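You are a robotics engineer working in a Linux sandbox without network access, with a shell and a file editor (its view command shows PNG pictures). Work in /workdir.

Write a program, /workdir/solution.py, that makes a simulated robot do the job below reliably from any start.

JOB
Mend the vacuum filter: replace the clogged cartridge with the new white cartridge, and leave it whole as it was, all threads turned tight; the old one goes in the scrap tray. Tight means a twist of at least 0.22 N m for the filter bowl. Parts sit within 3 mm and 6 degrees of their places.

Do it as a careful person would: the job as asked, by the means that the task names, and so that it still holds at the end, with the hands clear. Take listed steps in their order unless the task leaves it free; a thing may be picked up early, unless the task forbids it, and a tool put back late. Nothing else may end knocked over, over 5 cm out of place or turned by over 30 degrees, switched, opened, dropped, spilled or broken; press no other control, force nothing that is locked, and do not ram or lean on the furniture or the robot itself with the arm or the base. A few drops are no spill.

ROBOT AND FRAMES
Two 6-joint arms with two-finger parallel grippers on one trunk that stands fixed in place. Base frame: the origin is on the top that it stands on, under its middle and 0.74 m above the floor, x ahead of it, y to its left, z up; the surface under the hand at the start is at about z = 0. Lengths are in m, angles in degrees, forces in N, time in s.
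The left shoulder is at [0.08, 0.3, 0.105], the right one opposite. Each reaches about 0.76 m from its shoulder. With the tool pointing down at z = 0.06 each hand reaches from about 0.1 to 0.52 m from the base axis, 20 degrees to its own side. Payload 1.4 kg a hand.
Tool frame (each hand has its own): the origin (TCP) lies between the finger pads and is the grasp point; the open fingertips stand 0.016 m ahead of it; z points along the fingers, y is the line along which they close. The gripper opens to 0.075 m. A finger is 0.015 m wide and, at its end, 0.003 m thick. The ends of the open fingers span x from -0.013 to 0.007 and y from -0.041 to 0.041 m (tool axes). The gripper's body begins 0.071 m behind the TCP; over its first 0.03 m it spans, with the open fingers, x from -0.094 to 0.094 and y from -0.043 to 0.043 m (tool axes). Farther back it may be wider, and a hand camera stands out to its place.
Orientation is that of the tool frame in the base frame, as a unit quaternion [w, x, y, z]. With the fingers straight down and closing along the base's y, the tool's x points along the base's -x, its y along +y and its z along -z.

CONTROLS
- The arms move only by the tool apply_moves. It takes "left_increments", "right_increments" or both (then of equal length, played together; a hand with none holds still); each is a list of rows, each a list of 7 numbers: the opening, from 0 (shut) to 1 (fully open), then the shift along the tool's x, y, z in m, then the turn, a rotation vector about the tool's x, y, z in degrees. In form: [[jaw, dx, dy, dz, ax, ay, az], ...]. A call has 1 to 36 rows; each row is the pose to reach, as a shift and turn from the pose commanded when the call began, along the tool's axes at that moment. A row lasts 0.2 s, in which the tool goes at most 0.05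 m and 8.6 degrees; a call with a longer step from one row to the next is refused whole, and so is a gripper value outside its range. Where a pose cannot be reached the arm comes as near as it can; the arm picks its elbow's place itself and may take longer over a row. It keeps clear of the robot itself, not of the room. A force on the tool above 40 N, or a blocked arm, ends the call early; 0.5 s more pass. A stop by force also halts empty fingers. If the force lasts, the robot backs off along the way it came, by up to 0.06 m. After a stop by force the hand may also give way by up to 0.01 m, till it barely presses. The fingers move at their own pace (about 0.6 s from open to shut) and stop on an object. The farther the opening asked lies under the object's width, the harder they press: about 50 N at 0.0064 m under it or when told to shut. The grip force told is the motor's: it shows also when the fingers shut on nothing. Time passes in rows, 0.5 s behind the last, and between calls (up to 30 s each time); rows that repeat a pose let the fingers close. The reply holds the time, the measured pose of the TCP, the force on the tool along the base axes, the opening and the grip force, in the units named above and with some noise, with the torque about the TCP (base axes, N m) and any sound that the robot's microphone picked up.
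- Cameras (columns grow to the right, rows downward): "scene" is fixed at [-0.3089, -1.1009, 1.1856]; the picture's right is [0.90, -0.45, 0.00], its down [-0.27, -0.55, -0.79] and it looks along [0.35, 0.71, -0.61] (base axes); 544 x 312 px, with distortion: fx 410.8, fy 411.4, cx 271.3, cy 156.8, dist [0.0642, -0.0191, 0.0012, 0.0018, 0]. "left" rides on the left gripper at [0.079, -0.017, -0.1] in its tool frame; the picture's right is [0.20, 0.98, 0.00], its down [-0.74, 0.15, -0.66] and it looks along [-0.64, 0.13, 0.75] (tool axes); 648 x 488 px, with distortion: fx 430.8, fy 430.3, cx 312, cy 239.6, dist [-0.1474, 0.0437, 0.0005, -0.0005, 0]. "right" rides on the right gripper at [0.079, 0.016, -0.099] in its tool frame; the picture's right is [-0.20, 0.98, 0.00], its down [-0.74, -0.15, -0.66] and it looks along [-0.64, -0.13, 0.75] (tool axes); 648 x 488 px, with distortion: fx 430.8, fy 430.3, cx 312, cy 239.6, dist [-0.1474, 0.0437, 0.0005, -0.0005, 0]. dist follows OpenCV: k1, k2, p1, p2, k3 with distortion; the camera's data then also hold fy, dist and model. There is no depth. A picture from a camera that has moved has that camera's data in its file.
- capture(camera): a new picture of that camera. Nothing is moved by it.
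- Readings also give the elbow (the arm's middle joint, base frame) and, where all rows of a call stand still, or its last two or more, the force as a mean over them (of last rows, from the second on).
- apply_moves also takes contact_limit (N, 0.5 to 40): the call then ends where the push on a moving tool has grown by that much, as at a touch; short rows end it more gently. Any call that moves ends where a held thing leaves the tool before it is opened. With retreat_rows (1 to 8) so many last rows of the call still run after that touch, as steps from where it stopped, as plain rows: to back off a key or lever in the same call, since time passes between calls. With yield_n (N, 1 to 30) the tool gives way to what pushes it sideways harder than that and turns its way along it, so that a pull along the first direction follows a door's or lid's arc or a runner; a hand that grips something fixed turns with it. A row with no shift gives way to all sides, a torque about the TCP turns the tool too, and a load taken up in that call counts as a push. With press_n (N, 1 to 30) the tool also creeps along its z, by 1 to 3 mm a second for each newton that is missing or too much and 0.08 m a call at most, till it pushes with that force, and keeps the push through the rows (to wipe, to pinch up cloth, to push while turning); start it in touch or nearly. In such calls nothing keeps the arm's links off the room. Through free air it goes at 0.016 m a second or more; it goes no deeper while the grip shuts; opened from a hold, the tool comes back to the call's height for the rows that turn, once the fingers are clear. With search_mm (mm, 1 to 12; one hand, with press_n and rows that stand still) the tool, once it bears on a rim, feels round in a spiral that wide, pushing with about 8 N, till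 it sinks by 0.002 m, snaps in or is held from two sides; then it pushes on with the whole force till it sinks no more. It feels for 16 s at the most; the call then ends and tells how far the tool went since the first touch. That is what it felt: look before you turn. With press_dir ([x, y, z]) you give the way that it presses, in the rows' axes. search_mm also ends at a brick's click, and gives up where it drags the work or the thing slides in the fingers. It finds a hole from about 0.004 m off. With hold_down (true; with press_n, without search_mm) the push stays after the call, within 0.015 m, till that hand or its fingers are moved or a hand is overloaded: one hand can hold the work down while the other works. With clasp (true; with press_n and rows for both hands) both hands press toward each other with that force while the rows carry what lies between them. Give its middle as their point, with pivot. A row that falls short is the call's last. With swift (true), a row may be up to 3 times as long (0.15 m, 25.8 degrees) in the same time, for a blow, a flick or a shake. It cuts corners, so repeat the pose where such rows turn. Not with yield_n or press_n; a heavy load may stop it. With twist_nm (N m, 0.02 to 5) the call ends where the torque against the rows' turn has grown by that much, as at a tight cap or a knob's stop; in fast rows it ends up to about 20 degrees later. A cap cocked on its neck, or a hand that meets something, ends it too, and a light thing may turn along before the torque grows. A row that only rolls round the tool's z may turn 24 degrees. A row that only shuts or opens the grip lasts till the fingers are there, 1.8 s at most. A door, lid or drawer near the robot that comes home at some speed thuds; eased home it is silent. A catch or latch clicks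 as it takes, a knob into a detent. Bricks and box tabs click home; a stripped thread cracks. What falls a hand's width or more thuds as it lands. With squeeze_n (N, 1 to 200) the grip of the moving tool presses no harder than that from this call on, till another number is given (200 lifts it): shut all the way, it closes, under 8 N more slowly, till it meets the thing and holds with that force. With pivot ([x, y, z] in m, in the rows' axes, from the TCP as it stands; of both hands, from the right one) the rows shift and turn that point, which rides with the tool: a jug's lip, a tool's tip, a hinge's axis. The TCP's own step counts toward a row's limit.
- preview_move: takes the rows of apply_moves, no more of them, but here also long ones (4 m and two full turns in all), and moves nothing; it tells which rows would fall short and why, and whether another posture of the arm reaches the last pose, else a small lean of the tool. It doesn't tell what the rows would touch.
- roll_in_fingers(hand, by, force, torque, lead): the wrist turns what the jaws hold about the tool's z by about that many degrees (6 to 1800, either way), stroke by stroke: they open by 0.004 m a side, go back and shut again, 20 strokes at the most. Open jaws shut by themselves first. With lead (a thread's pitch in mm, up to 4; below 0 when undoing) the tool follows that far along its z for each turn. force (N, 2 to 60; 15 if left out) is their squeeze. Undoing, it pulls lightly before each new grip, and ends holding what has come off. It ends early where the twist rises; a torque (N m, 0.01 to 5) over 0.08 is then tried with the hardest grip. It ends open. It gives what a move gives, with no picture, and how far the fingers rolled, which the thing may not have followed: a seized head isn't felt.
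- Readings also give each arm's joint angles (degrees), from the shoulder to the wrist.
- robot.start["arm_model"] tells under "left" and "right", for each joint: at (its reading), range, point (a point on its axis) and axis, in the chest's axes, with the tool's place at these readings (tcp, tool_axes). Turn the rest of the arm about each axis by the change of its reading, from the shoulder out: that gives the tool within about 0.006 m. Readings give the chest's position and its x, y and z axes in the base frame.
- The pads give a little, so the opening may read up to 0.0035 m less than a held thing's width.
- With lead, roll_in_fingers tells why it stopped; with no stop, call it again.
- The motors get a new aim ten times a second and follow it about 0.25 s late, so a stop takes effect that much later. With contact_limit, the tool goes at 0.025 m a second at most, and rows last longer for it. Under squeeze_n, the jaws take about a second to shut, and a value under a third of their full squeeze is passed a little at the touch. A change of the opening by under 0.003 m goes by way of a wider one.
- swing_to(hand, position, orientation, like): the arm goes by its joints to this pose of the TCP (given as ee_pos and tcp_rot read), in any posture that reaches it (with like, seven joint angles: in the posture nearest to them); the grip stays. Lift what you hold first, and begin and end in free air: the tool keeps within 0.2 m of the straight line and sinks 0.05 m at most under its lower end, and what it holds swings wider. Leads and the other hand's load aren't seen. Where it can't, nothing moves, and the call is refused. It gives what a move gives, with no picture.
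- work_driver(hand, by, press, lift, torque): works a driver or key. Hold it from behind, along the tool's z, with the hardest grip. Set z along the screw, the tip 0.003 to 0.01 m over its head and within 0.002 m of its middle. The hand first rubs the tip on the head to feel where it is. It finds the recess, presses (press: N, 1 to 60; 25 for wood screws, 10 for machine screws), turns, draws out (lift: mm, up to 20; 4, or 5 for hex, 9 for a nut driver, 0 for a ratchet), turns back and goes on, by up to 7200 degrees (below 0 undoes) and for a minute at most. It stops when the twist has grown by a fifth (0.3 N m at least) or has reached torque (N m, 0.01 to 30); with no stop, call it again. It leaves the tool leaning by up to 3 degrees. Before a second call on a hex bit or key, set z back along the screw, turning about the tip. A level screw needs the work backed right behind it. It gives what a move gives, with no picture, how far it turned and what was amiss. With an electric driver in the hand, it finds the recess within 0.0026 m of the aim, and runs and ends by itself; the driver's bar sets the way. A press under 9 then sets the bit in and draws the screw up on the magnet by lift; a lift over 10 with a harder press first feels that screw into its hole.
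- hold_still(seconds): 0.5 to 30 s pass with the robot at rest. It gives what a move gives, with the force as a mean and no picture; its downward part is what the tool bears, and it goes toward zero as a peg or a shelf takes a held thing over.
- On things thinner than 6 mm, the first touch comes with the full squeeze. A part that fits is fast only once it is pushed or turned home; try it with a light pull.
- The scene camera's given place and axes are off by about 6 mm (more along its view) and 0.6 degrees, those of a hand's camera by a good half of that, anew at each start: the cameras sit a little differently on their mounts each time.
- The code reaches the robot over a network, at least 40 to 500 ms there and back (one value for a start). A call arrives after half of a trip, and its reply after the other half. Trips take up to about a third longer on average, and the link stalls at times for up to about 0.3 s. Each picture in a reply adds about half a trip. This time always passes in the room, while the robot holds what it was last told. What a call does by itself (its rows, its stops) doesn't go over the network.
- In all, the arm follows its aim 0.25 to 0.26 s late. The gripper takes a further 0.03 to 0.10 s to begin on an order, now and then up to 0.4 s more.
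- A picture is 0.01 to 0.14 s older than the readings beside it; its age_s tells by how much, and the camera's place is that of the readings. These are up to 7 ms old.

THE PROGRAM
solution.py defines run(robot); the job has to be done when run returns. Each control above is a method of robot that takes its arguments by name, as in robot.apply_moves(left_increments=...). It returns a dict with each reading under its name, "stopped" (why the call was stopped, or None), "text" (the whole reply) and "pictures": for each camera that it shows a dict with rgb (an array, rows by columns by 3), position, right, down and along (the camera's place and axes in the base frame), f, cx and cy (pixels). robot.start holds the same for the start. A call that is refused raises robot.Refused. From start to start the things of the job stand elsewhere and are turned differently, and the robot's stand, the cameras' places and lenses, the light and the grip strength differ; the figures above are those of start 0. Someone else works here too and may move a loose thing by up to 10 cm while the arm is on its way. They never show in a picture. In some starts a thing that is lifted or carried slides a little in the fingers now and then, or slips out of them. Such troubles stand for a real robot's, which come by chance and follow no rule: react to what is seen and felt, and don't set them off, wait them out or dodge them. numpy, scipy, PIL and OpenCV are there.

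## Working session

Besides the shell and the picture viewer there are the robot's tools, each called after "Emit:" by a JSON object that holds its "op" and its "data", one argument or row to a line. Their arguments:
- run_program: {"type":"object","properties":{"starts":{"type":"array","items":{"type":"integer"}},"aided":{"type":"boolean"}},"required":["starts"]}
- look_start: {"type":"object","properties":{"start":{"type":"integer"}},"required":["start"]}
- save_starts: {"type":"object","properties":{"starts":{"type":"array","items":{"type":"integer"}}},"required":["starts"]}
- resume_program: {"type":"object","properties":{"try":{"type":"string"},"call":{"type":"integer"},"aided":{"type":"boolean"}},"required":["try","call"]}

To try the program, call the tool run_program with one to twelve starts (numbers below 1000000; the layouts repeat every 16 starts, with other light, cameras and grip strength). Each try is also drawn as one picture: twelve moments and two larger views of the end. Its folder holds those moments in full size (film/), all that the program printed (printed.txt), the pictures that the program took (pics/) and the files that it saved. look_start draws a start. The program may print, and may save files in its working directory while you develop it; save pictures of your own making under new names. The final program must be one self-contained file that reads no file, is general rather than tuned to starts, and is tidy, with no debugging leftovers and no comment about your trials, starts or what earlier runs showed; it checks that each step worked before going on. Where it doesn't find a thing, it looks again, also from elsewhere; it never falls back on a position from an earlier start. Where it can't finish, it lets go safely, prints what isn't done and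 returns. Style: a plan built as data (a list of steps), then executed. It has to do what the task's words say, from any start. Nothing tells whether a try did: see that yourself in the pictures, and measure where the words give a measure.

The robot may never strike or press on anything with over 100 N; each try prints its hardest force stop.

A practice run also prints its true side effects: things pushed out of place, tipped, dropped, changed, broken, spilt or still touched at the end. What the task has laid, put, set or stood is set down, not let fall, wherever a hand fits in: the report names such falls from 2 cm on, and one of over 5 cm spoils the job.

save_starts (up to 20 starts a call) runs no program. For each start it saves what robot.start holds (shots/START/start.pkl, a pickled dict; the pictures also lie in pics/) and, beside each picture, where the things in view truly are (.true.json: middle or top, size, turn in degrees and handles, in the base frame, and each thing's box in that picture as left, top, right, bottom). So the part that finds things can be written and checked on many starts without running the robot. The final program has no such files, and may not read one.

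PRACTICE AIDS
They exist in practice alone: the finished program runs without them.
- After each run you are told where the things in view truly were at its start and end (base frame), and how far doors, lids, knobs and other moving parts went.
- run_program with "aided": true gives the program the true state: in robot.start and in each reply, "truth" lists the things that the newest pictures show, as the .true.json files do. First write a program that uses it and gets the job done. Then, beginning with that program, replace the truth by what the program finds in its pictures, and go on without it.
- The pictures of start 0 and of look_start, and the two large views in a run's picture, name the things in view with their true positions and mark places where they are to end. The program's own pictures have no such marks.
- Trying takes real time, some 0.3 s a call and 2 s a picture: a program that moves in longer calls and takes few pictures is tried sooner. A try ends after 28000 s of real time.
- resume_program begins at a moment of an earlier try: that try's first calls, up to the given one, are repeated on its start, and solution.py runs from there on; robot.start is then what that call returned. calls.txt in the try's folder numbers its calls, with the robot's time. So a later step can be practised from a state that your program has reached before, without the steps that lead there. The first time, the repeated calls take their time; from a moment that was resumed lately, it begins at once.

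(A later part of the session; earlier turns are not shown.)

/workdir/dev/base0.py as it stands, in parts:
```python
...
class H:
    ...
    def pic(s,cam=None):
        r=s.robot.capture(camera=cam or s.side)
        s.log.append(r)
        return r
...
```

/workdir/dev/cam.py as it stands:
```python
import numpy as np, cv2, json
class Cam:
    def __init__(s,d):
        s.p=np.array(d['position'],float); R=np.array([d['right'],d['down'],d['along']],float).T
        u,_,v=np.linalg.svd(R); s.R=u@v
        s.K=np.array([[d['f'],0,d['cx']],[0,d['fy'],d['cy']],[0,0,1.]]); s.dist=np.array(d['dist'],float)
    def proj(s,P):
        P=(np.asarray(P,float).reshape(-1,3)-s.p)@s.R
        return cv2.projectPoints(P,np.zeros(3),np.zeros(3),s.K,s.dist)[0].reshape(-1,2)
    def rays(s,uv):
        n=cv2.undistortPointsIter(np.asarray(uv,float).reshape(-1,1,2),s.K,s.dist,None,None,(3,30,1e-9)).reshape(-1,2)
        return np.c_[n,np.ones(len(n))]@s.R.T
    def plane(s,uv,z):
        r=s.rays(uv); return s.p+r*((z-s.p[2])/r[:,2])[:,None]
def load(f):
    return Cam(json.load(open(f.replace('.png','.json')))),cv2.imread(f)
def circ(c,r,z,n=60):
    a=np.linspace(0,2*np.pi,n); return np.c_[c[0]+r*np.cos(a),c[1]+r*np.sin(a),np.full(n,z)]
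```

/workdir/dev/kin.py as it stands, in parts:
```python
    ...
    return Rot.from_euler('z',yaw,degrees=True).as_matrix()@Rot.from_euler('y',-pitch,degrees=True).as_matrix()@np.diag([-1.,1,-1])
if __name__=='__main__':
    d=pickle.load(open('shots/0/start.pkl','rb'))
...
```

View /workdir/pics/m1.png

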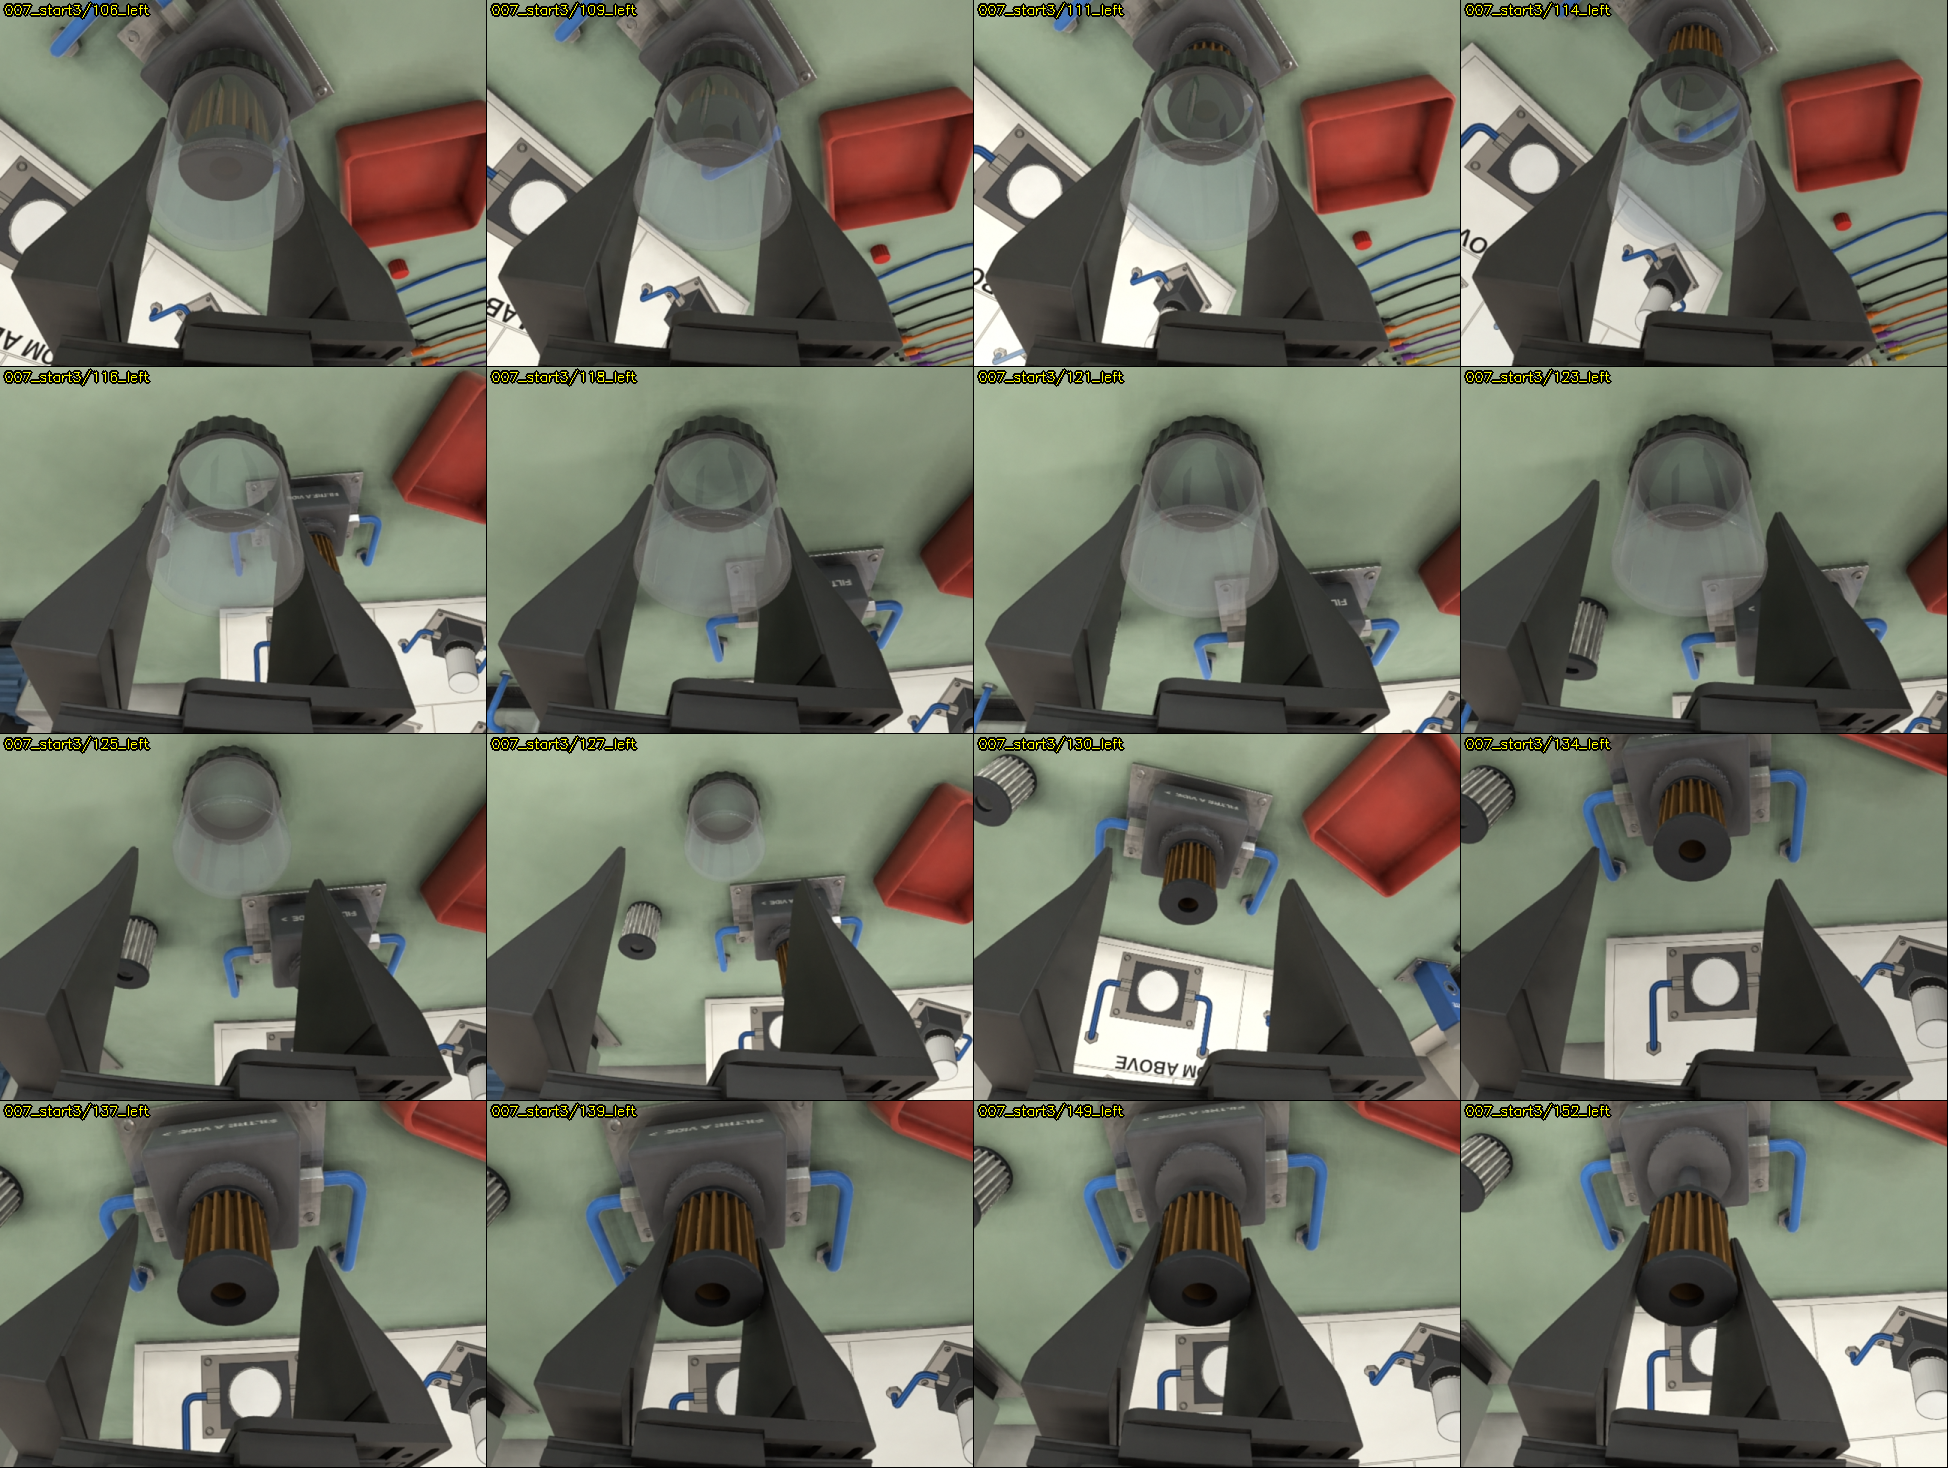

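View /workdir/pics/m2.png

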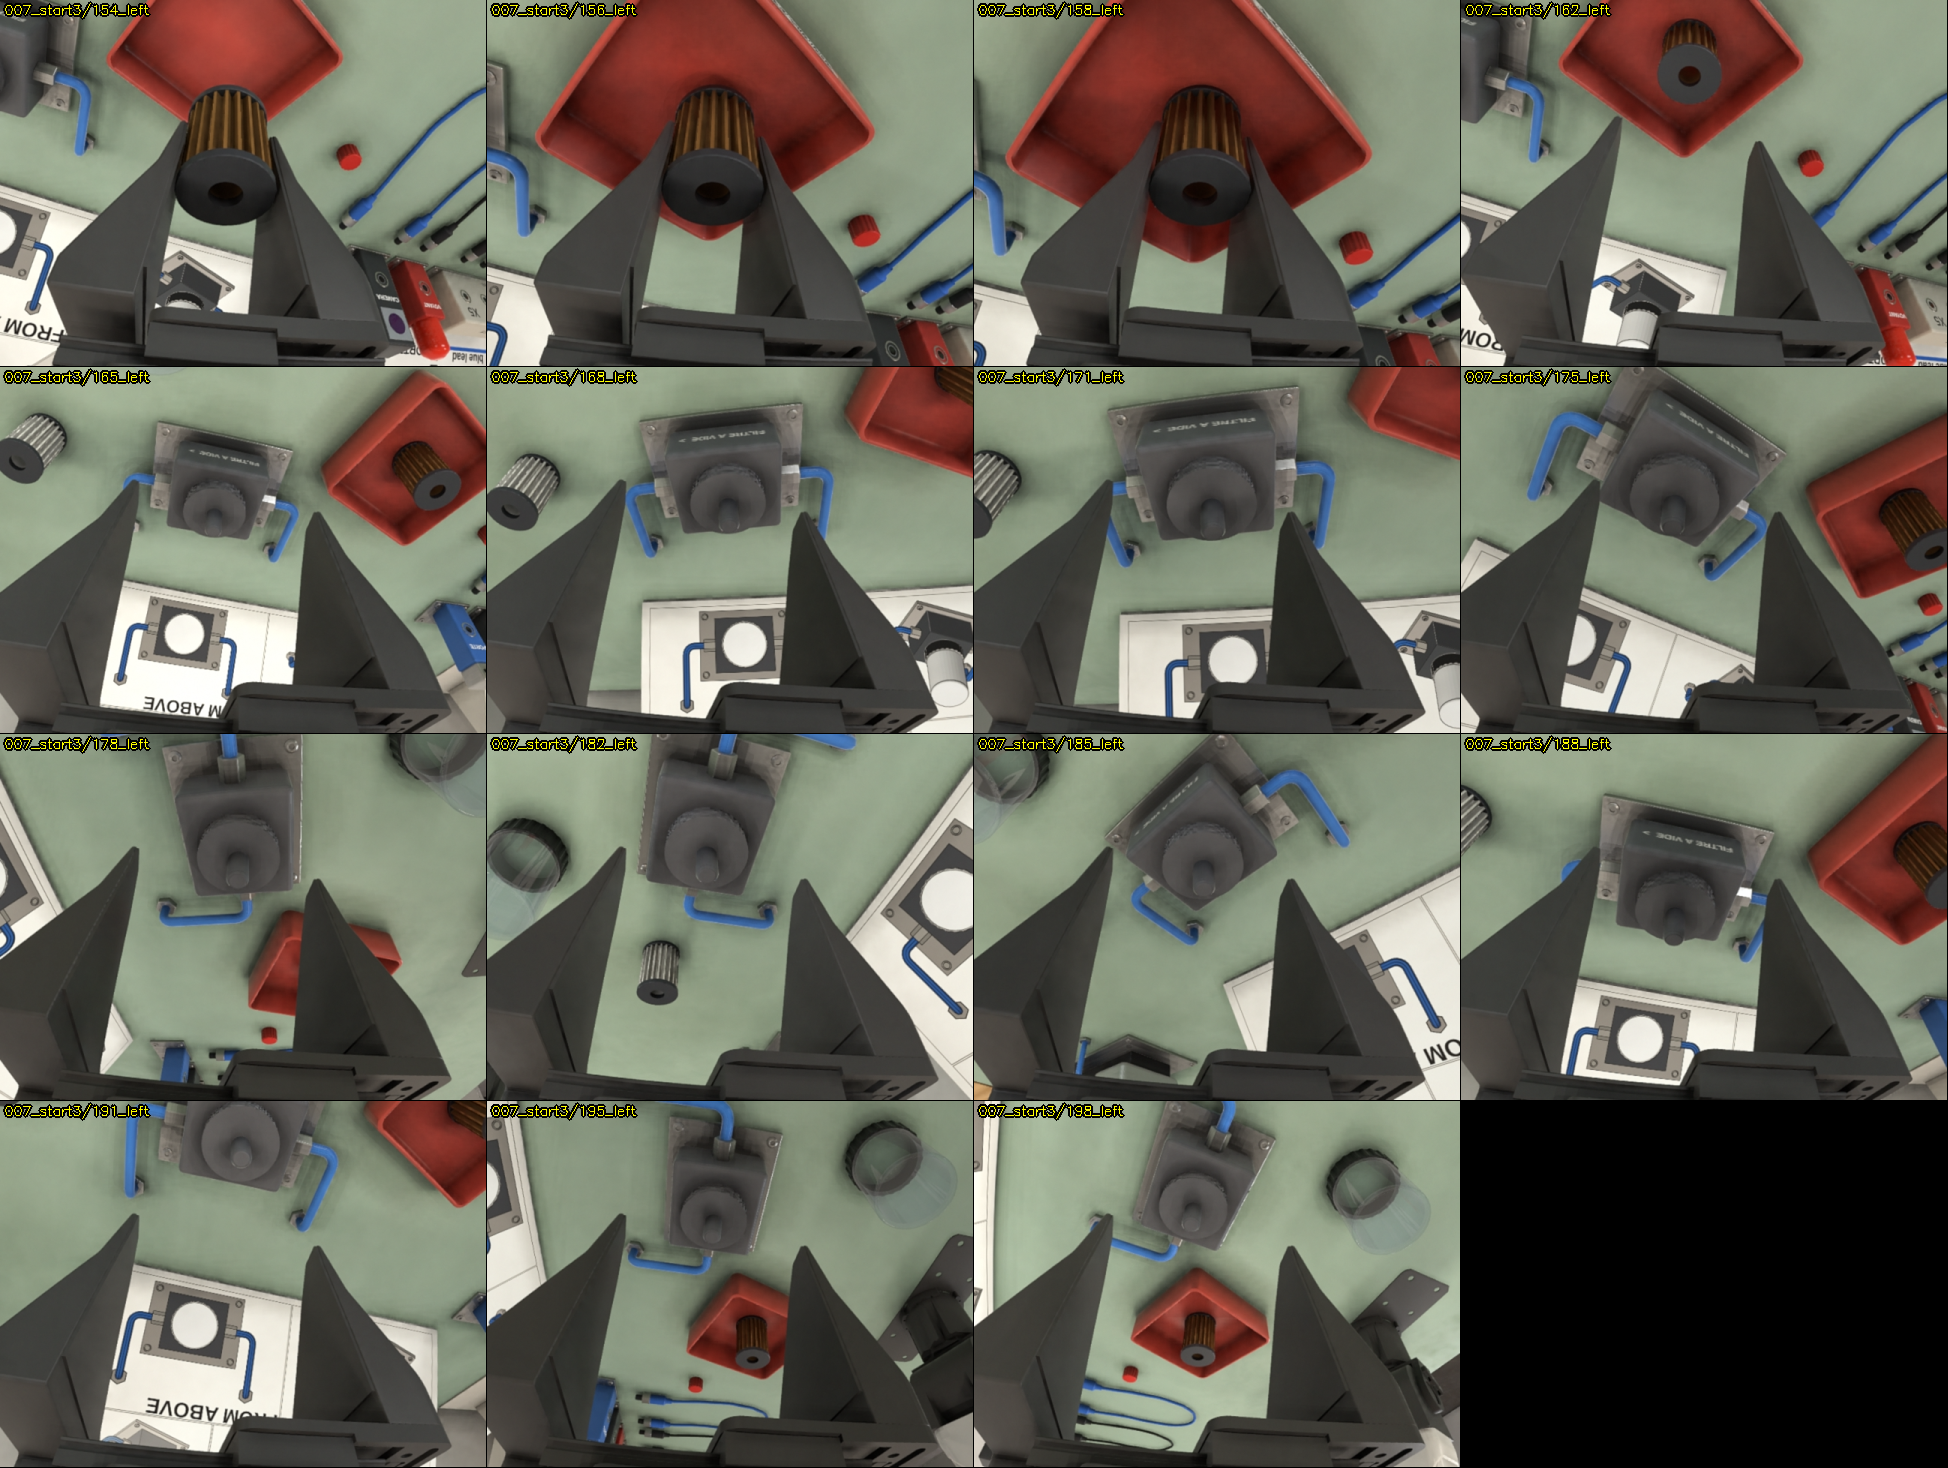

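```bash
cd /workdir; python3 - <<'E'
import cv2,numpy as np
P='runs/007_start3/pics/'
a=cv2.imread(P+'171_left.png')[0:300,150:520]; b=cv2.imread(P+'178_left.png')[0:300,150:520]
c=cv2.imread(P+'185_left.png')[0:300,150:520]; d=cv2.imread(P+'195_left.png')[0:300,150:520]
g=np.vstack([np.hstack([a,b]),np.hstack([c,d])])
g=cv2.resize(g,None,fx=2.6,fy=2.6,interpolation=cv2.INTER_CUBIC)
g=(255*(g/255.)**0.75).astype(np.uint8)
cv2.imwrite('pics/z1.png',g)
E
```

```text
(no output)
```

View /workdir/pics/z1.png

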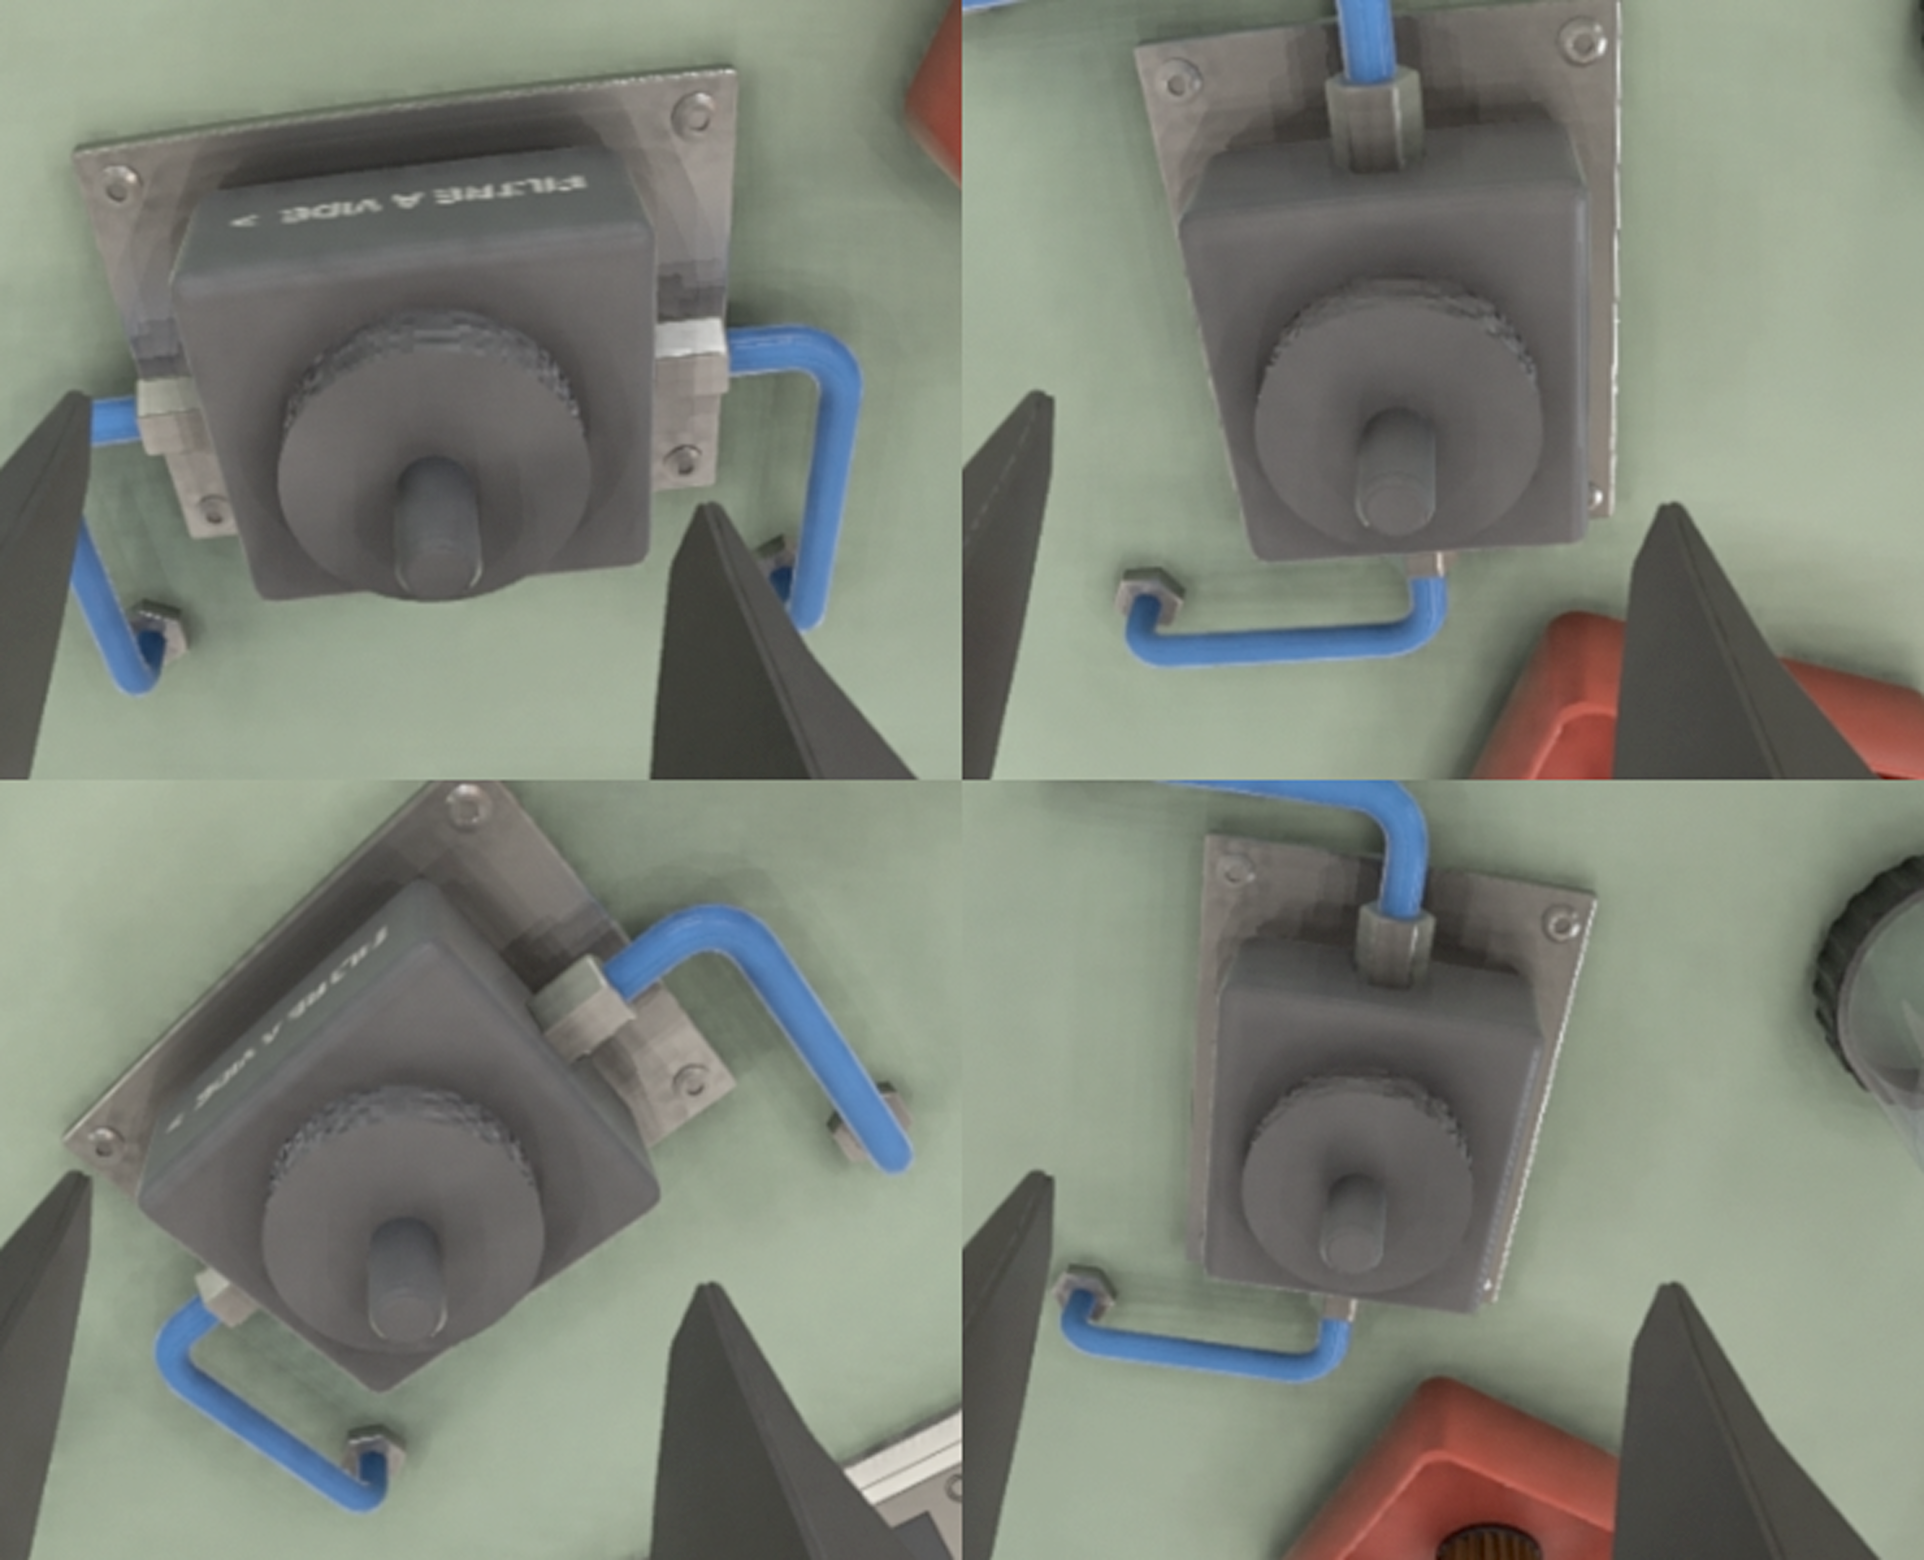

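```bash
cd /workdir; python3 - <<'E'
import sys; sys.path.insert(0,'dev')
from cam import *
from scipy.optimize import least_squares
from scipy.spatial.transform import Rotation as Rot
np.set_printoptions(precision=4,suppress=True)
P='runs/007_start3/pics/'
def U(p,ox,oy): return np.array([(p[0]-ox+0.5)/2.6-0.5+150,(p[1]-oy+0.5)/2.6-0.5])
# names: plate corners by sign of (x,y); screws; block top corners; spigot top; hose foot
obs={'171':{'p--':(75,152),'p-+':(737,70),'p++':(716,485),'p+-':(190,537),'s--':(118,183),'s-+':(694,113),'s++':(686,461),'s+-':(213,511),'b+-':(256,603),'b++':(650,563),'top':(438,562),'f-':(152,638)},
 '178':{'p+-':(1135,46),'p-+':(1614,516),'s+-':(1177,80),'s--':(1584,43),'b++':(1254,562),'b-+':(1588,542),'top':(1396,499),'f+':(1147,602)},
 '185':{'p--':(63,1138),'p++':(738,1087),'s--':(104,1143),'s-+':(466,806),'s++':(691,1081),'b+-':(380,1396),'b++':(665,1196),'top':(408,1313),'f-':(375,1458)},
 '195':{'p+-':(1207,835),'p--':(1598,894),'p-+':(1497,1303),'s+-':(1234,869),'s--':(1562,923),'b++':(1203,1279),'b-+':(1478,1315),'top':(1351,1245),'f+':(1082,1297)}}
off={'171':(0,0),'178':(962,0),'185':(0,780),'195':(962,780)}
sg={'+':1,'-':-1}
def pt(n,d):
    if n=='top': return np.array([0,0,d[7]])
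    if n[0]=='f': return np.array([d[8],sg[n[1]]*d[9],0.004])
    a,b=sg[n[1]],sg[n[2]]
    return {'p':np.array([a*d[0],b*d[1],0.002]),'s':np.array([a*d[2],b*d[3],0.004]),'b':np.array([a*d[4],b*d[5],0.04])}[n[0]]
cams={k:load(P+k+'_left.png')[0] for k in obs}
def f(x):
    d=x[:10]; r=[]
    for i,k in enumerate(obs):
        c=cams[k]; p0,R0=c.p.copy(),c.R.copy(); e=x[10+6*i:16+6*i]
        c.p=p0+e[:3]; c.R=Rot.from_rotvec(e[3:]).as_matrix()@R0
        for n,u in obs[k].items(): r+=list(c.proj(pt(n,d)+[0.32,0.2,0])[0]-U(u,*off[k]))
        c.p,c.R=p0,R0; r+=list(e[:3]/0.02)+list(e[3:]/0.2)
    return np.array(r)
x=least_squares(f,np.r_[0.04,0.05,0.035,0.045,0.03,0.03,0,0.07,0.07,0.07,np.zeros(24)],x_scale=0.01)
print(x.x[:10],np.abs(x.fun).max()); e=x.x[10:].reshape(4,6); print(e[:,:3]*1000,np.degrees(e[:,3:]))
E
```

```text
[0.0466 0.0608 0.0393 0.0535 0.036  0.0394 1.0089 0.0759 0.0773 0.0788] 1.790481377948197
[[-12.6435  -3.0016  14.5782]
 [ -4.2701  -7.5435  20.4481]
 [-13.8839   3.0172  18.2041]
 [ -4.653   -9.5669  26.2913]] [[ 0.5785 -2.7184  1.9692]
 [ 0.4644 -2.3797  2.1275]
 [ 0.199  -3.2151  1.7513]
 [ 0.2185 -2.5205  1.9361]]
```

```bash
cd /workdir; python3 - <<'E'
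import cv2,numpy as np,pickle
out=[]
for s in [0,2,4,8,9,10,14,15]:
    d=pickle.load(open(f'shots/{s}/start.pkl','rb'))
    im=d['pictures']['left']['rgb']
    f=cv2.GaussianBlur(im.astype(np.float32),(0,0),1.0)+4
    L=np.log(f); m=L[...,1]-(L[...,0]+L[...,2])/2; w=L[...,0]-L[...,2]
    out.append(np.vstack([im[::2,::2,::-1],cv2.cvtColor(np.clip(m*500+100,0,255).astype(np.uint8)[::2,::2],cv2.COLOR_GRAY2BGR)]))
    g=(m>0.1)&(abs(w)<0.5)
    fin=f[330:360,20:60].reshape(-1,3).mean(0)
    print(s,np.median(im[g],0),np.median(m[g]).round(3),np.median(w[g]).round(3),np.percentile(m[g],[5,95]).round(2),np.percentile(w[g],[5,95]).round(2),'finger',fin.round(), 'noise',(im.astype(np.float32)+4-f)[g].std(0).round(1))
cv2.imwrite('pics/z1.png',np.vstack([np.hstack(out[:4]),np.hstack(out[4:])]))
E
```

```text
0 [139. 155. 138.] 0.112 0.008 [0.1  0.12] [-0.01  0.02] finger [62. 60. 58.] noise [0.8 0.8 0.8]
2 [105. 121. 111.] 0.117 -0.037 [0.11 0.13] [-0.07 -0.01] finger [70. 73. 76.] noise [0.8 0.8 0.8]
4 [145. 166. 145.] 0.135 0.009 [0.13 0.15] [-0.04  0.04] finger [100. 104. 103.] noise [1.4 1.4 1.4]
8 [161. 170. 140.] 0.122 0.138 [0.11 0.13] [0.12 0.16] finger [77. 72. 66.] noise [0.9 0.9 0.9]
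9 [112. 130. 117.] 0.125 -0.045 [0.11 0.14] [-0.06 -0.03] finger [50. 50. 49.] noise [1.2 1.2 1.2]
10 [132. 136. 108.] 0.122 0.181 [0.11 0.13] [0.15 0.21] finger [60. 56. 52.] noise [0.9 0.9 0.9]
14 [176. 184. 155.] 0.105 0.119 [0.1  0.11] [0.11 0.13] finger [85. 78. 73.] noise [0.9 0.9 0.9]
15 [124. 135. 114.] 0.122 0.079 [0.11 0.13] [0.06 0.11] finger [69. 68. 65.] noise [1.1 1.2 1.1]
```

View /workdir/pics/z1.png

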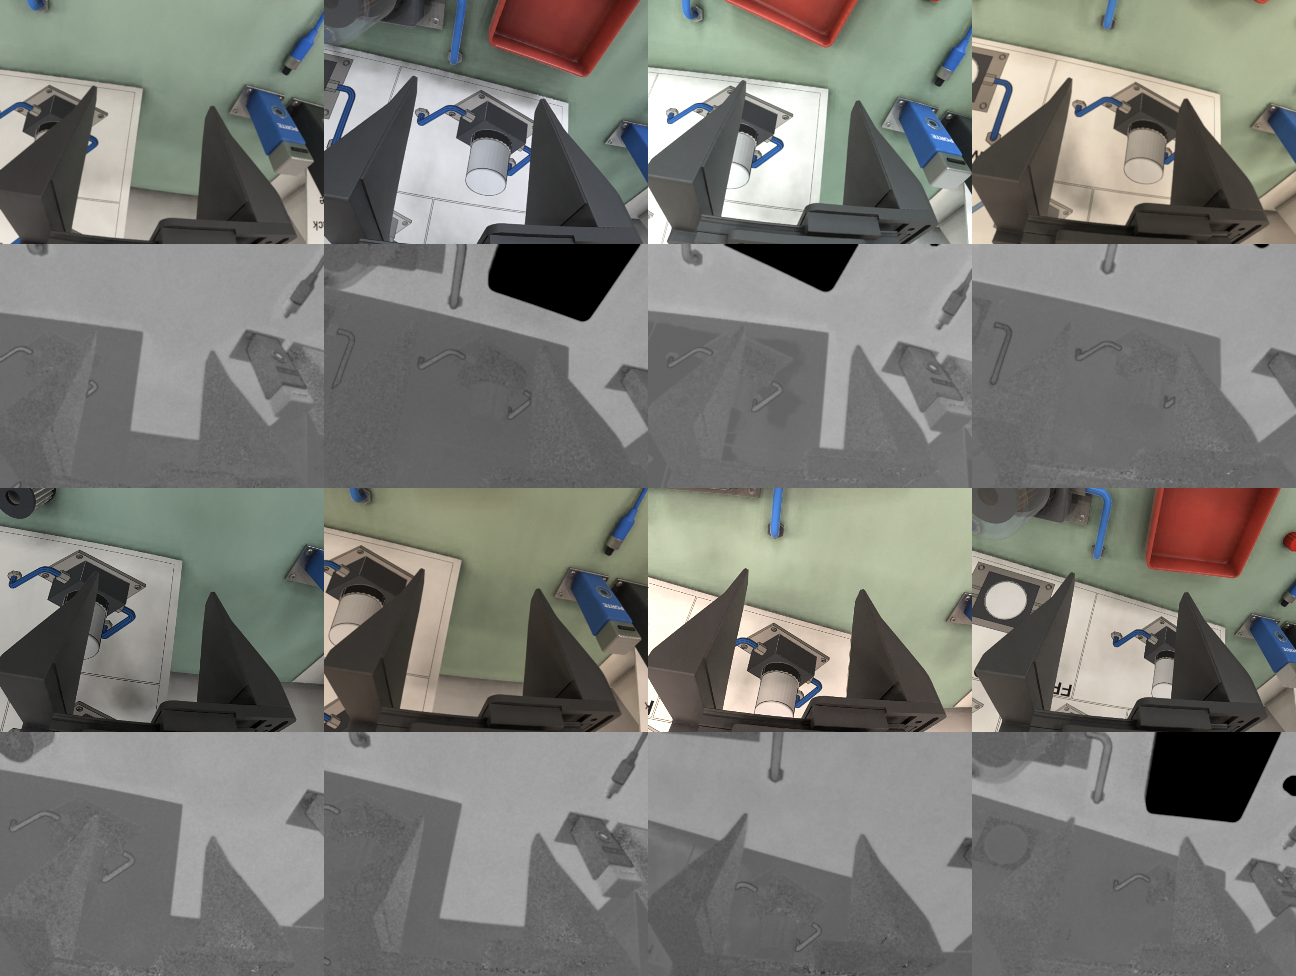

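```bash
cd /workdir; cat > dev/vis0.py <<'E'
import numpy as np, cv2, json
from scipy.spatial.transform import Rotation
def pose(R=None,p=(0,0,0)):
    T=np.eye(4)
    if R is not None: T[:3,:3]=R
    T[:3,3]=p
    return T
def turn(v): return Rotation.from_rotvec(v).as_matrix()
def apply(T,P): return P@T[:3,:3].T+T[:3,3]
inv=np.linalg.inv
class Picture:
    def __init__(s,d):
        u,_,v=np.linalg.svd(np.array([d['right'],d['down'],d['along']],float).T)
        s.pose=pose(u@v,d['position'])
        s.f=np.array([d['f'],d.get('fy',d['f'])]); s.c=np.array([d['cx'],d['cy']]); s.dist=np.array(d['dist'],float)
        s.rgb=d['rgb']
        rgb=cv2.GaussianBlur(d['rgb'].astype(np.float32),(0,0),0.7)+4
        L=np.log(rgb); m=L[...,1]-(L[...,0]+L[...,2])/2; w=L[...,0]-L[...,2]
        t=(m>0.085)&(m<0.2)&(abs(w)<0.4)&(rgb[...,1]>70)
        table=np.median(rgb[t],0)
        rgb=rgb/table*np.float32([0.96,1.08,0.96])
        r,g,b=cv2.split(rgb)
        s.table=table
        lum=(r+g+b)/3
        s.ch={'lum':lum,'green':(g-(r+b)/2)/0.12,'blue':(b-r)/0.8,'red':(r-g)/0.7}
    def project(s,P):
        xy=P[...,:2]/np.maximum(P[...,2:],1e-3)
        r2=np.minimum((xy**2).sum(-1,keepdims=True),2.0)
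        k1,k2,p1,p2,k3=s.dist
        x,y=xy[...,:1],xy[...,1:]
        t=np.concatenate([2*p1*x*y+p2*(r2+2*x*x),p1*(r2+2*y*y)+2*p2*x*y],-1)
        return (xy*(1+r2*(k1+r2*(k2+r2*k3)))+t)*s.f+s.c
    def sample(s,ch,uv):
        uv=uv.astype(np.float32)
        return cv2.remap(s.ch[ch],uv[...,0],uv[...,1],cv2.INTER_LINEAR,borderMode=cv2.BORDER_CONSTANT,borderValue=np.nan)
def load(f):
    d=json.load(open(f.replace('.png','.json'))); d['rgb']=cv2.imread(f)[...,::-1].copy(); return Picture(d)
def ring(r,z,n=48,phase=0):
    a=np.arange(n)*2*np.pi/n+phase; return np.c_[r*np.cos(a),r*np.sin(a),np.full(n,z)]
def cyl(r,z0,z1,n=48,phase=0): return np.vstack([ring(r,z0,n,phase),ring(r,z1,n,phase)])
def tube(a,b,r,n=20):
    a,b=np.array(a,float),np.array(b,float); d=b-a; L=np.linalg.norm(d); z=d/L
    x=np.cross(z,[0.3,0.5,0.81]); x/=np.linalg.norm(x)
    return cyl(r,0,L,n)@np.array([x,np.cross(z,x),z])+a
def box(a,b,z0,z1,r=0):
    c=np.array([[i*(a-r),j*(b-r),k] for i in(-1,1) for j in(-1,1) for k in(z0,z1-r)])
    if not r: return c
    ball=np.vstack([ring(r*np.cos(e),r*np.sin(e),16) for e in np.radians([0,25,50,75,89])])
    return (c[:,None]+ball).reshape(-1,3)
def outline(pic,T,V,spacing):
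    C=apply(T,V); xy=C[:,:2]/np.maximum(C[:,2:],1e-3)*pic.f
    i=cv2.convexHull(xy.astype(np.float32),returnPoints=False)[:,0]; i=np.r_[i,i[0]]
    s=np.r_[0,np.cumsum(np.linalg.norm(np.diff(xy[i],axis=0),axis=1))]
    n=int(np.clip(s[-1]/spacing,12,400)); at=(np.arange(n)+.5)*s[-1]/n
    k=np.clip(np.searchsorted(s,at)-1,0,len(i)-2); w=((at-s[k])/(s[k+1]-s[k]))[:,None]
    P=V[i[k]]*(1-w)+V[i[k+1]]*w
    uv=pic.project(apply(T,P))
    t=np.roll(uv,-1,0)-np.roll(uv,1,0); nrm=np.c_[t[:,1],-t[:,0]]/np.linalg.norm(t,axis=1)[:,None]
    return P,uv,nrm,(i[k],i[k+1],w)
def edges(pic,uv,n,ch,sign,reach):
    at=np.arange(-reach-2,reach+2.01,0.5)
    t=np.c_[-n[:,1],n[:,0]]
    pr=sum(pic.sample(ch,uv[:,None]+n[:,None]*at[:,None]+t[:,None]*k) for k in(-1.2,0,1.2))/3*sign
    g=np.nan_to_num(pr[:,4:]-pr[:,:-4]); at=at[2:-2]
    k=np.clip(np.argmax(g,1),1,len(at)-2); j=np.arange(len(k))
    a,b,c=g[j,k-1],g[j,k],g[j,k+1]
    ok=(b>=a)&(b>=c)&np.isfinite(pr).all(1)
    return at[k]+0.25*np.clip((a-c)/np.minimum(a-2*b+c,-1e-6),-1,1),b*ok
E
cat > dev/ba.py <<'E'
import sys,glob; sys.path.insert(0,'dev')
from vis0 import *
from scipy.optimize import least_squares
from scipy.sparse import lil_matrix
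np.set_printoptions(precision=2,suppress=True,linewidth=200)
names='a b t c d H rb h yh xh hr bend wx wy wr'.split()
D0=dict(a=42,b=55,t=3,c=33,d=36,H=40,rb=3,h=21,yh=71,xh=70,hr=4,bend=10,wx=-12,wy=-147,wr=18)
def model(D,top):
    g={k:v/1000 for k,v in D.items()}; globals().update(g)
    parts=[(box(a,b,0,t),'green',1,0.2),(box(c,d,t,H,rb),'green',1,0.2),(cyl(0.023,H,0.052),None,0,0),(cyl(0.006,0.05,0.072),None,0,0)]
    for s in(-1,1):
        parts+=[(tube((0,s*d,h),(0,s*(d+0.014),h),0.009),None,0,0),
          (tube((0,s*(d+0.013),h),(0,s*(yh-bend),h),hr),'blue',-1,0.2),(tube((bend,s*yh,h),(xh-bend,s*yh,h),hr),'blue',-1,0.2),
          (tube((xh,s*yh,h-bend),(xh,s*yh,0.005),hr),'blue',-1,0.2),(cyl(0.0075,0,0.004,12)+[xh,s*yh,0],None,0,0)]
        A=np.linspace(0,np.pi/2,4)
        for p in (np.c_[bend*(1-np.cos(A)),s*(yh-bend+bend*np.sin(A)),np.full(4,h)],np.c_[xh-bend+bend*np.sin(A),np.full(4,s*yh),h-bend+bend*np.cos(A)]):
            parts+=[(tube(p[k],p[k+1],hr),'blue',-1,0.2) for k in range(3)]
    if top: parts.append((cyl(top,0.04,0.118),None,0,0))
    W=np.array([wx,wy,0])
    parts+=[(cyl(wr,0,0.004)+W,'green',1,0.2),(cyl(wr,0.044,0.048)+W,'lum',1,0.1),(cyl(wr,0,0.048)+W,None,0,0)]
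    return parts
FING=[np.array([(183,143),(195,150),(140,488),(0,488),(0,290),(120,195)]),np.array([(425,186),(400,210),(380,488),(648,488),(590,380),(470,240)])]
def measure(pic,T,parts,reach):
    O=[outline(pic,T,p[0],4) for p in parts]
    cover=np.zeros(pic.rgb.shape[:2],np.uint8)
    for o in O: cv2.fillPoly(cover,[np.round(o[1]*8).astype(np.int32)],1,shift=3)
    fm=np.zeros_like(cover); cv2.fillPoly(fm,FING,1); fm=cv2.dilate(fm,np.ones((13,13),np.uint8))
    pic.ch['cover']=cover.astype(np.float32); pic.ch['fm']=fm.astype(np.float32)
    out=[]
    for k,(o,p) in enumerate(zip(O,parts)):
        if not p[1]: continue
        P,uv,n,(i,j,w)=o
        d,s=edges(pic,uv,n,p[1],p[2],reach)
        free=(pic.sample('cover',(uv+n*2)[None])[0]<.3)&(pic.sample('cover',(uv+n*4)[None])[0]<.3)&(pic.sample('fm',uv[None])[0]<.3)
        ok=free&(s>p[3])
        out.append((k,i[ok],j[ok],w[ok],(uv+n*d[:,None])[ok],n[ok]))
    return out
def resid(pic,T,parts,M):
    P=np.vstack([parts[k][0][i]*(1-w)+parts[k][0][j]*w for k,i,j,w,q,n in M])
    return ((pic.project(apply(T,P))-np.vstack([m[4] for m in M]))*np.vstack([m[5] for m in M])).sum(1)
def Tof(pic,e): return inv(pose(turn(e[3:]/1000)@pic.pose[:3,:3],pic.pose[:3,3]+e[:3]/1000-[0.32,0.2,0]))
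if __name__=='__main__':
    fs=[(f'runs/007_start3/pics/{n}_left.png',0) for n in '165 168 171 175 178 182 185 188 191 195 198'.split()]+[(f'runs/007_start3/pics/{n}_left.png',0.019) for n in '130 134 137'.split()]+[(f'runs/003_start3/pics/{n}_left.png',0.028) for n in '004 008 012 016 019 023'.split()]
    pics=[load(f) for f,_ in fs]
    E=np.tile([-3,-3,0,7,-40,35.],(len(fs),1)); x=np.array([D0[n] for n in names],float)
    for it,reach in enumerate([16,12,8,6,4,3,3,2,2]):
        D=dict(zip(names,x)); mods={tp:model(D,tp) for tp in (0,0.019,0.028)}
        Ms=[measure(p,Tof(p,e),mods[f[1]],reach) for p,e,f in zip(pics,E,fs)]
        if it<3:
            for k,p in enumerate(pics):
                E[k]=least_squares(lambda e:np.r_[resid(p,Tof(p,e),mods[fs[k][1]],Ms[k]),(e-E[k])/5],E[k],loss='cauchy',f_scale=2).x
            continue
        def f(y):
            D=dict(zip(names,y[:len(x)])); mods={tp:model(D,tp) for tp in (0,0.019,0.028)}
            return np.concatenate([resid(p,Tof(p,e),mods[ff[1]],M) for p,e,ff,M in zip(pics,y[len(x):].reshape(-1,6),fs,Ms)]+[[(D['wx']+12)*3,(D['wy']+147)*30]])
        cnt=[sum(len(m[1]) for m in M) for M in Ms]; S=lil_matrix((sum(cnt)+2,len(x)+E.size)); S[:,:len(x)]=1; o=0
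        for k,c_ in enumerate(cnt): S[o:o+c_,len(x)+6*k:len(x)+6*k+6]=1; o+=c_
        from scipy.optimize._numdiff import approx_derivative
        r=least_squares(f,np.r_[x,E.ravel()],jac=lambda y:approx_derivative(f,y,sparsity=S,method='2-point').toarray(),loss='cauchy',f_scale=0.7,max_nfev=8)
        x=r.x[:len(x)]; E=r.x[len(x):].reshape(-1,6)
        print(dict(zip(names,x.round(2).tolist())),np.median(abs(r.fun)),len(r.fun))
    out=[]
    for p,e,ff,M in zip(pics,E,fs,Ms):
        print(ff[0][-12:],p.pose[:3,3].round(3)*1000,e[:3],np.degrees(e[3:]/1000),'yaw %.0f'%np.degrees(np.arctan2(p.pose[1,2],p.pose[0,2])))
        im=cv2.resize(p.rgb[...,::-1],None,fx=2,fy=2,interpolation=cv2.INTER_CUBIC); rr=resid(p,Tof(p,e),model(dict(zip(names,x)),ff[1]),M)
        for q,v in zip(np.vstack([m[4] for m in M]),rr): cv2.circle(im,tuple(np.round(q*2+.5).astype(int)),2,(0,255,255) if abs(v)<.5 else (0,0,255) if v>0 else (255,0,0),-1)
        out.append(im[:600])
    cv2.imwrite('pics/z1.png',cv2.resize(np.vstack([np.hstack([out[1],out[5]]),np.hstack([out[6],out[9]])]),None,fx=.7,fy=.7,interpolation=cv2.INTER_AREA))
E
time python3 dev/ba.py
```

```text
{'a': 41.81, 'b': 54.85, 't': 3.26, 'c': 33.14, 'd': 35.88, 'H': 39.16, 'rb': 3.9, 'h': 20.44, 'yh': 71.88, 'xh': 70.13, 'hr': 3.62, 'bend': 10.07, 'wx': -12.55, 'wy': -146.81, 'wr': 17.86} 0.4064254824709468 4741
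{'a': 43.34, 'b': 56.87, 't': 0.1, 'c': 34.51, 'd': 37.41, 'H': 37.11, 'rb': 5.22, 'h': 18.37, 'yh': 74.49, 'xh': 72.74, 'hr': 3.76, 'bend': 10.47, 'wx': -14.65, 'wy': -149.36, 'wr': 18.28} 0.2653208973051601 4763
{'a': 43.28, 'b': 56.87, 't': 0.88, 'c': 34.57, 'd': 37.38, 'H': 37.54, 'rb': 4.9, 'h': 19.04, 'yh': 74.57, 'xh': 72.87, 'hr': 3.77, 'bend': 10.42, 'wx': -14.18, 'wy': -149.76, 'wr': 18.31} 0.2086712356753922 4750
{'a': 43.22, 'b': 56.86, 't': 1.02, 'c': 34.49, 'd': 37.32, 'H': 37.46, 'rb': 4.69, 'h': 19.12, 'yh': 74.63, 'xh': 72.97, 'hr': 3.77, 'bend': 10.41, 'wx': -14.22, 'wy': -149.66, 'wr': 18.25} 0.1893930894561236 4764
{'a': 43.22, 'b': 56.85, 't': 1.05, 'c': 34.47, 'd': 37.31, 'H': 37.46, 'rb': 4.65, 'h': 19.13, 'yh': 74.63, 'xh': 72.95, 'hr': 3.77, 'bend': 10.38, 'wx': -14.2, 'wy': -149.68, 'wr': 18.25} 0.1878118317488667 4786
{'a': 43.21, 'b': 56.85, 't': 1.05, 'c': 34.47, 'd': 37.31, 'H': 37.46, 'rb': 4.65, 'h': 19.13, 'yh': 74.63, 'xh': 72.94, 'hr': 3.77, 'bend': 10.37, 'wx': -14.2, 'wy': -149.65, 'wr': 18.25} 0.18772594530807846 4792
165_left.png [172. 181. 250.] [-6.49 -4.05 -0.7 ] [ 0.84 -2.86  2.16] yaw 12
168_left.png [200. 210. 219.] [-6.72 -3.33 -0.89] [ 0.6  -3.01  2.12] yaw -8
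171_left.png [221. 211. 193.] [-5.85 -3.12 -1.61] [ 0.55 -2.86  1.81] yaw -8
175_left.png [230. 156. 195.] [-4.75 -3.72 -2.09] [ 1.27 -2.6   1.77] yaw 32
178_left.png [309.  99. 210.] [-3.16 -2.57  0.67] [ 1.19 -2.31  2.04] yaw 82
182_left.png [303. 298. 209.] [-4.39  0.76  2.23] [-0.58 -2.69  1.72] yaw -78
185_left.png [241. 274. 210.] [-7.17 -1.67 -1.19] [-0.02 -3.32  1.71] yaw -43
188_left.png [191. 182. 194.] [-6.87 -2.56 -2.49] [ 0.68 -2.98  2.04] yaw 12
191_left.png [252. 182. 250.] [-4.56 -4.4  -0.01] [ 1.07 -2.8   1.79] yaw 11
195_left.png [328.  79. 250.] [-3.66 -4.5   2.7 ] [ 1.14 -2.28  2.05] yaw 96
198_left.png [349.  92. 249.] [-3.54 -5.34  4.17] [ 1.1  -1.91  1.73] yaw 110
130_left.png [191. 182. 250.] [-6.01 -3.95 -0.33] [ 1.02 -2.77  2.12] yaw 12
134_left.png [242. 213. 230.] [-5.93 -3.12 -0.59] [ 0.61 -3.06  1.59] yaw -9
137_left.png [241. 214. 184.] [-5.28 -2.38 -2.05] [ 0.45 -2.83  1.69] yaw -9
004_left.png [211. 183. 264.] [-6.32 -5.22 -0.36] [ 1.08 -2.96  1.79] yaw 12
008_left.png [241. 183. 250.] [-5.36 -4.66 -0.59] [ 1.12 -2.95  1.7 ] yaw 12
012_left.png [267. 260. 249.] [-6.71 -1.69  1.25] [-0.15 -3.2   2.  ] yaw -49
016_left.png [295. 122. 251.] [-1.85 -2.78  1.12] [ 1.33 -1.85  1.64] yaw 72
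019_left.png [160. 183. 250.] [-7.   -4.11 -0.97] [ 0.75 -2.89  2.22] yaw 11
023_left.png [160. 183. 218.] [-7.07 -3.56 -1.29] [ 0.67 -2.8   2.08] yaw 11
real	0m15.444s
user	0m21.850s
sys	0m0.349s
```

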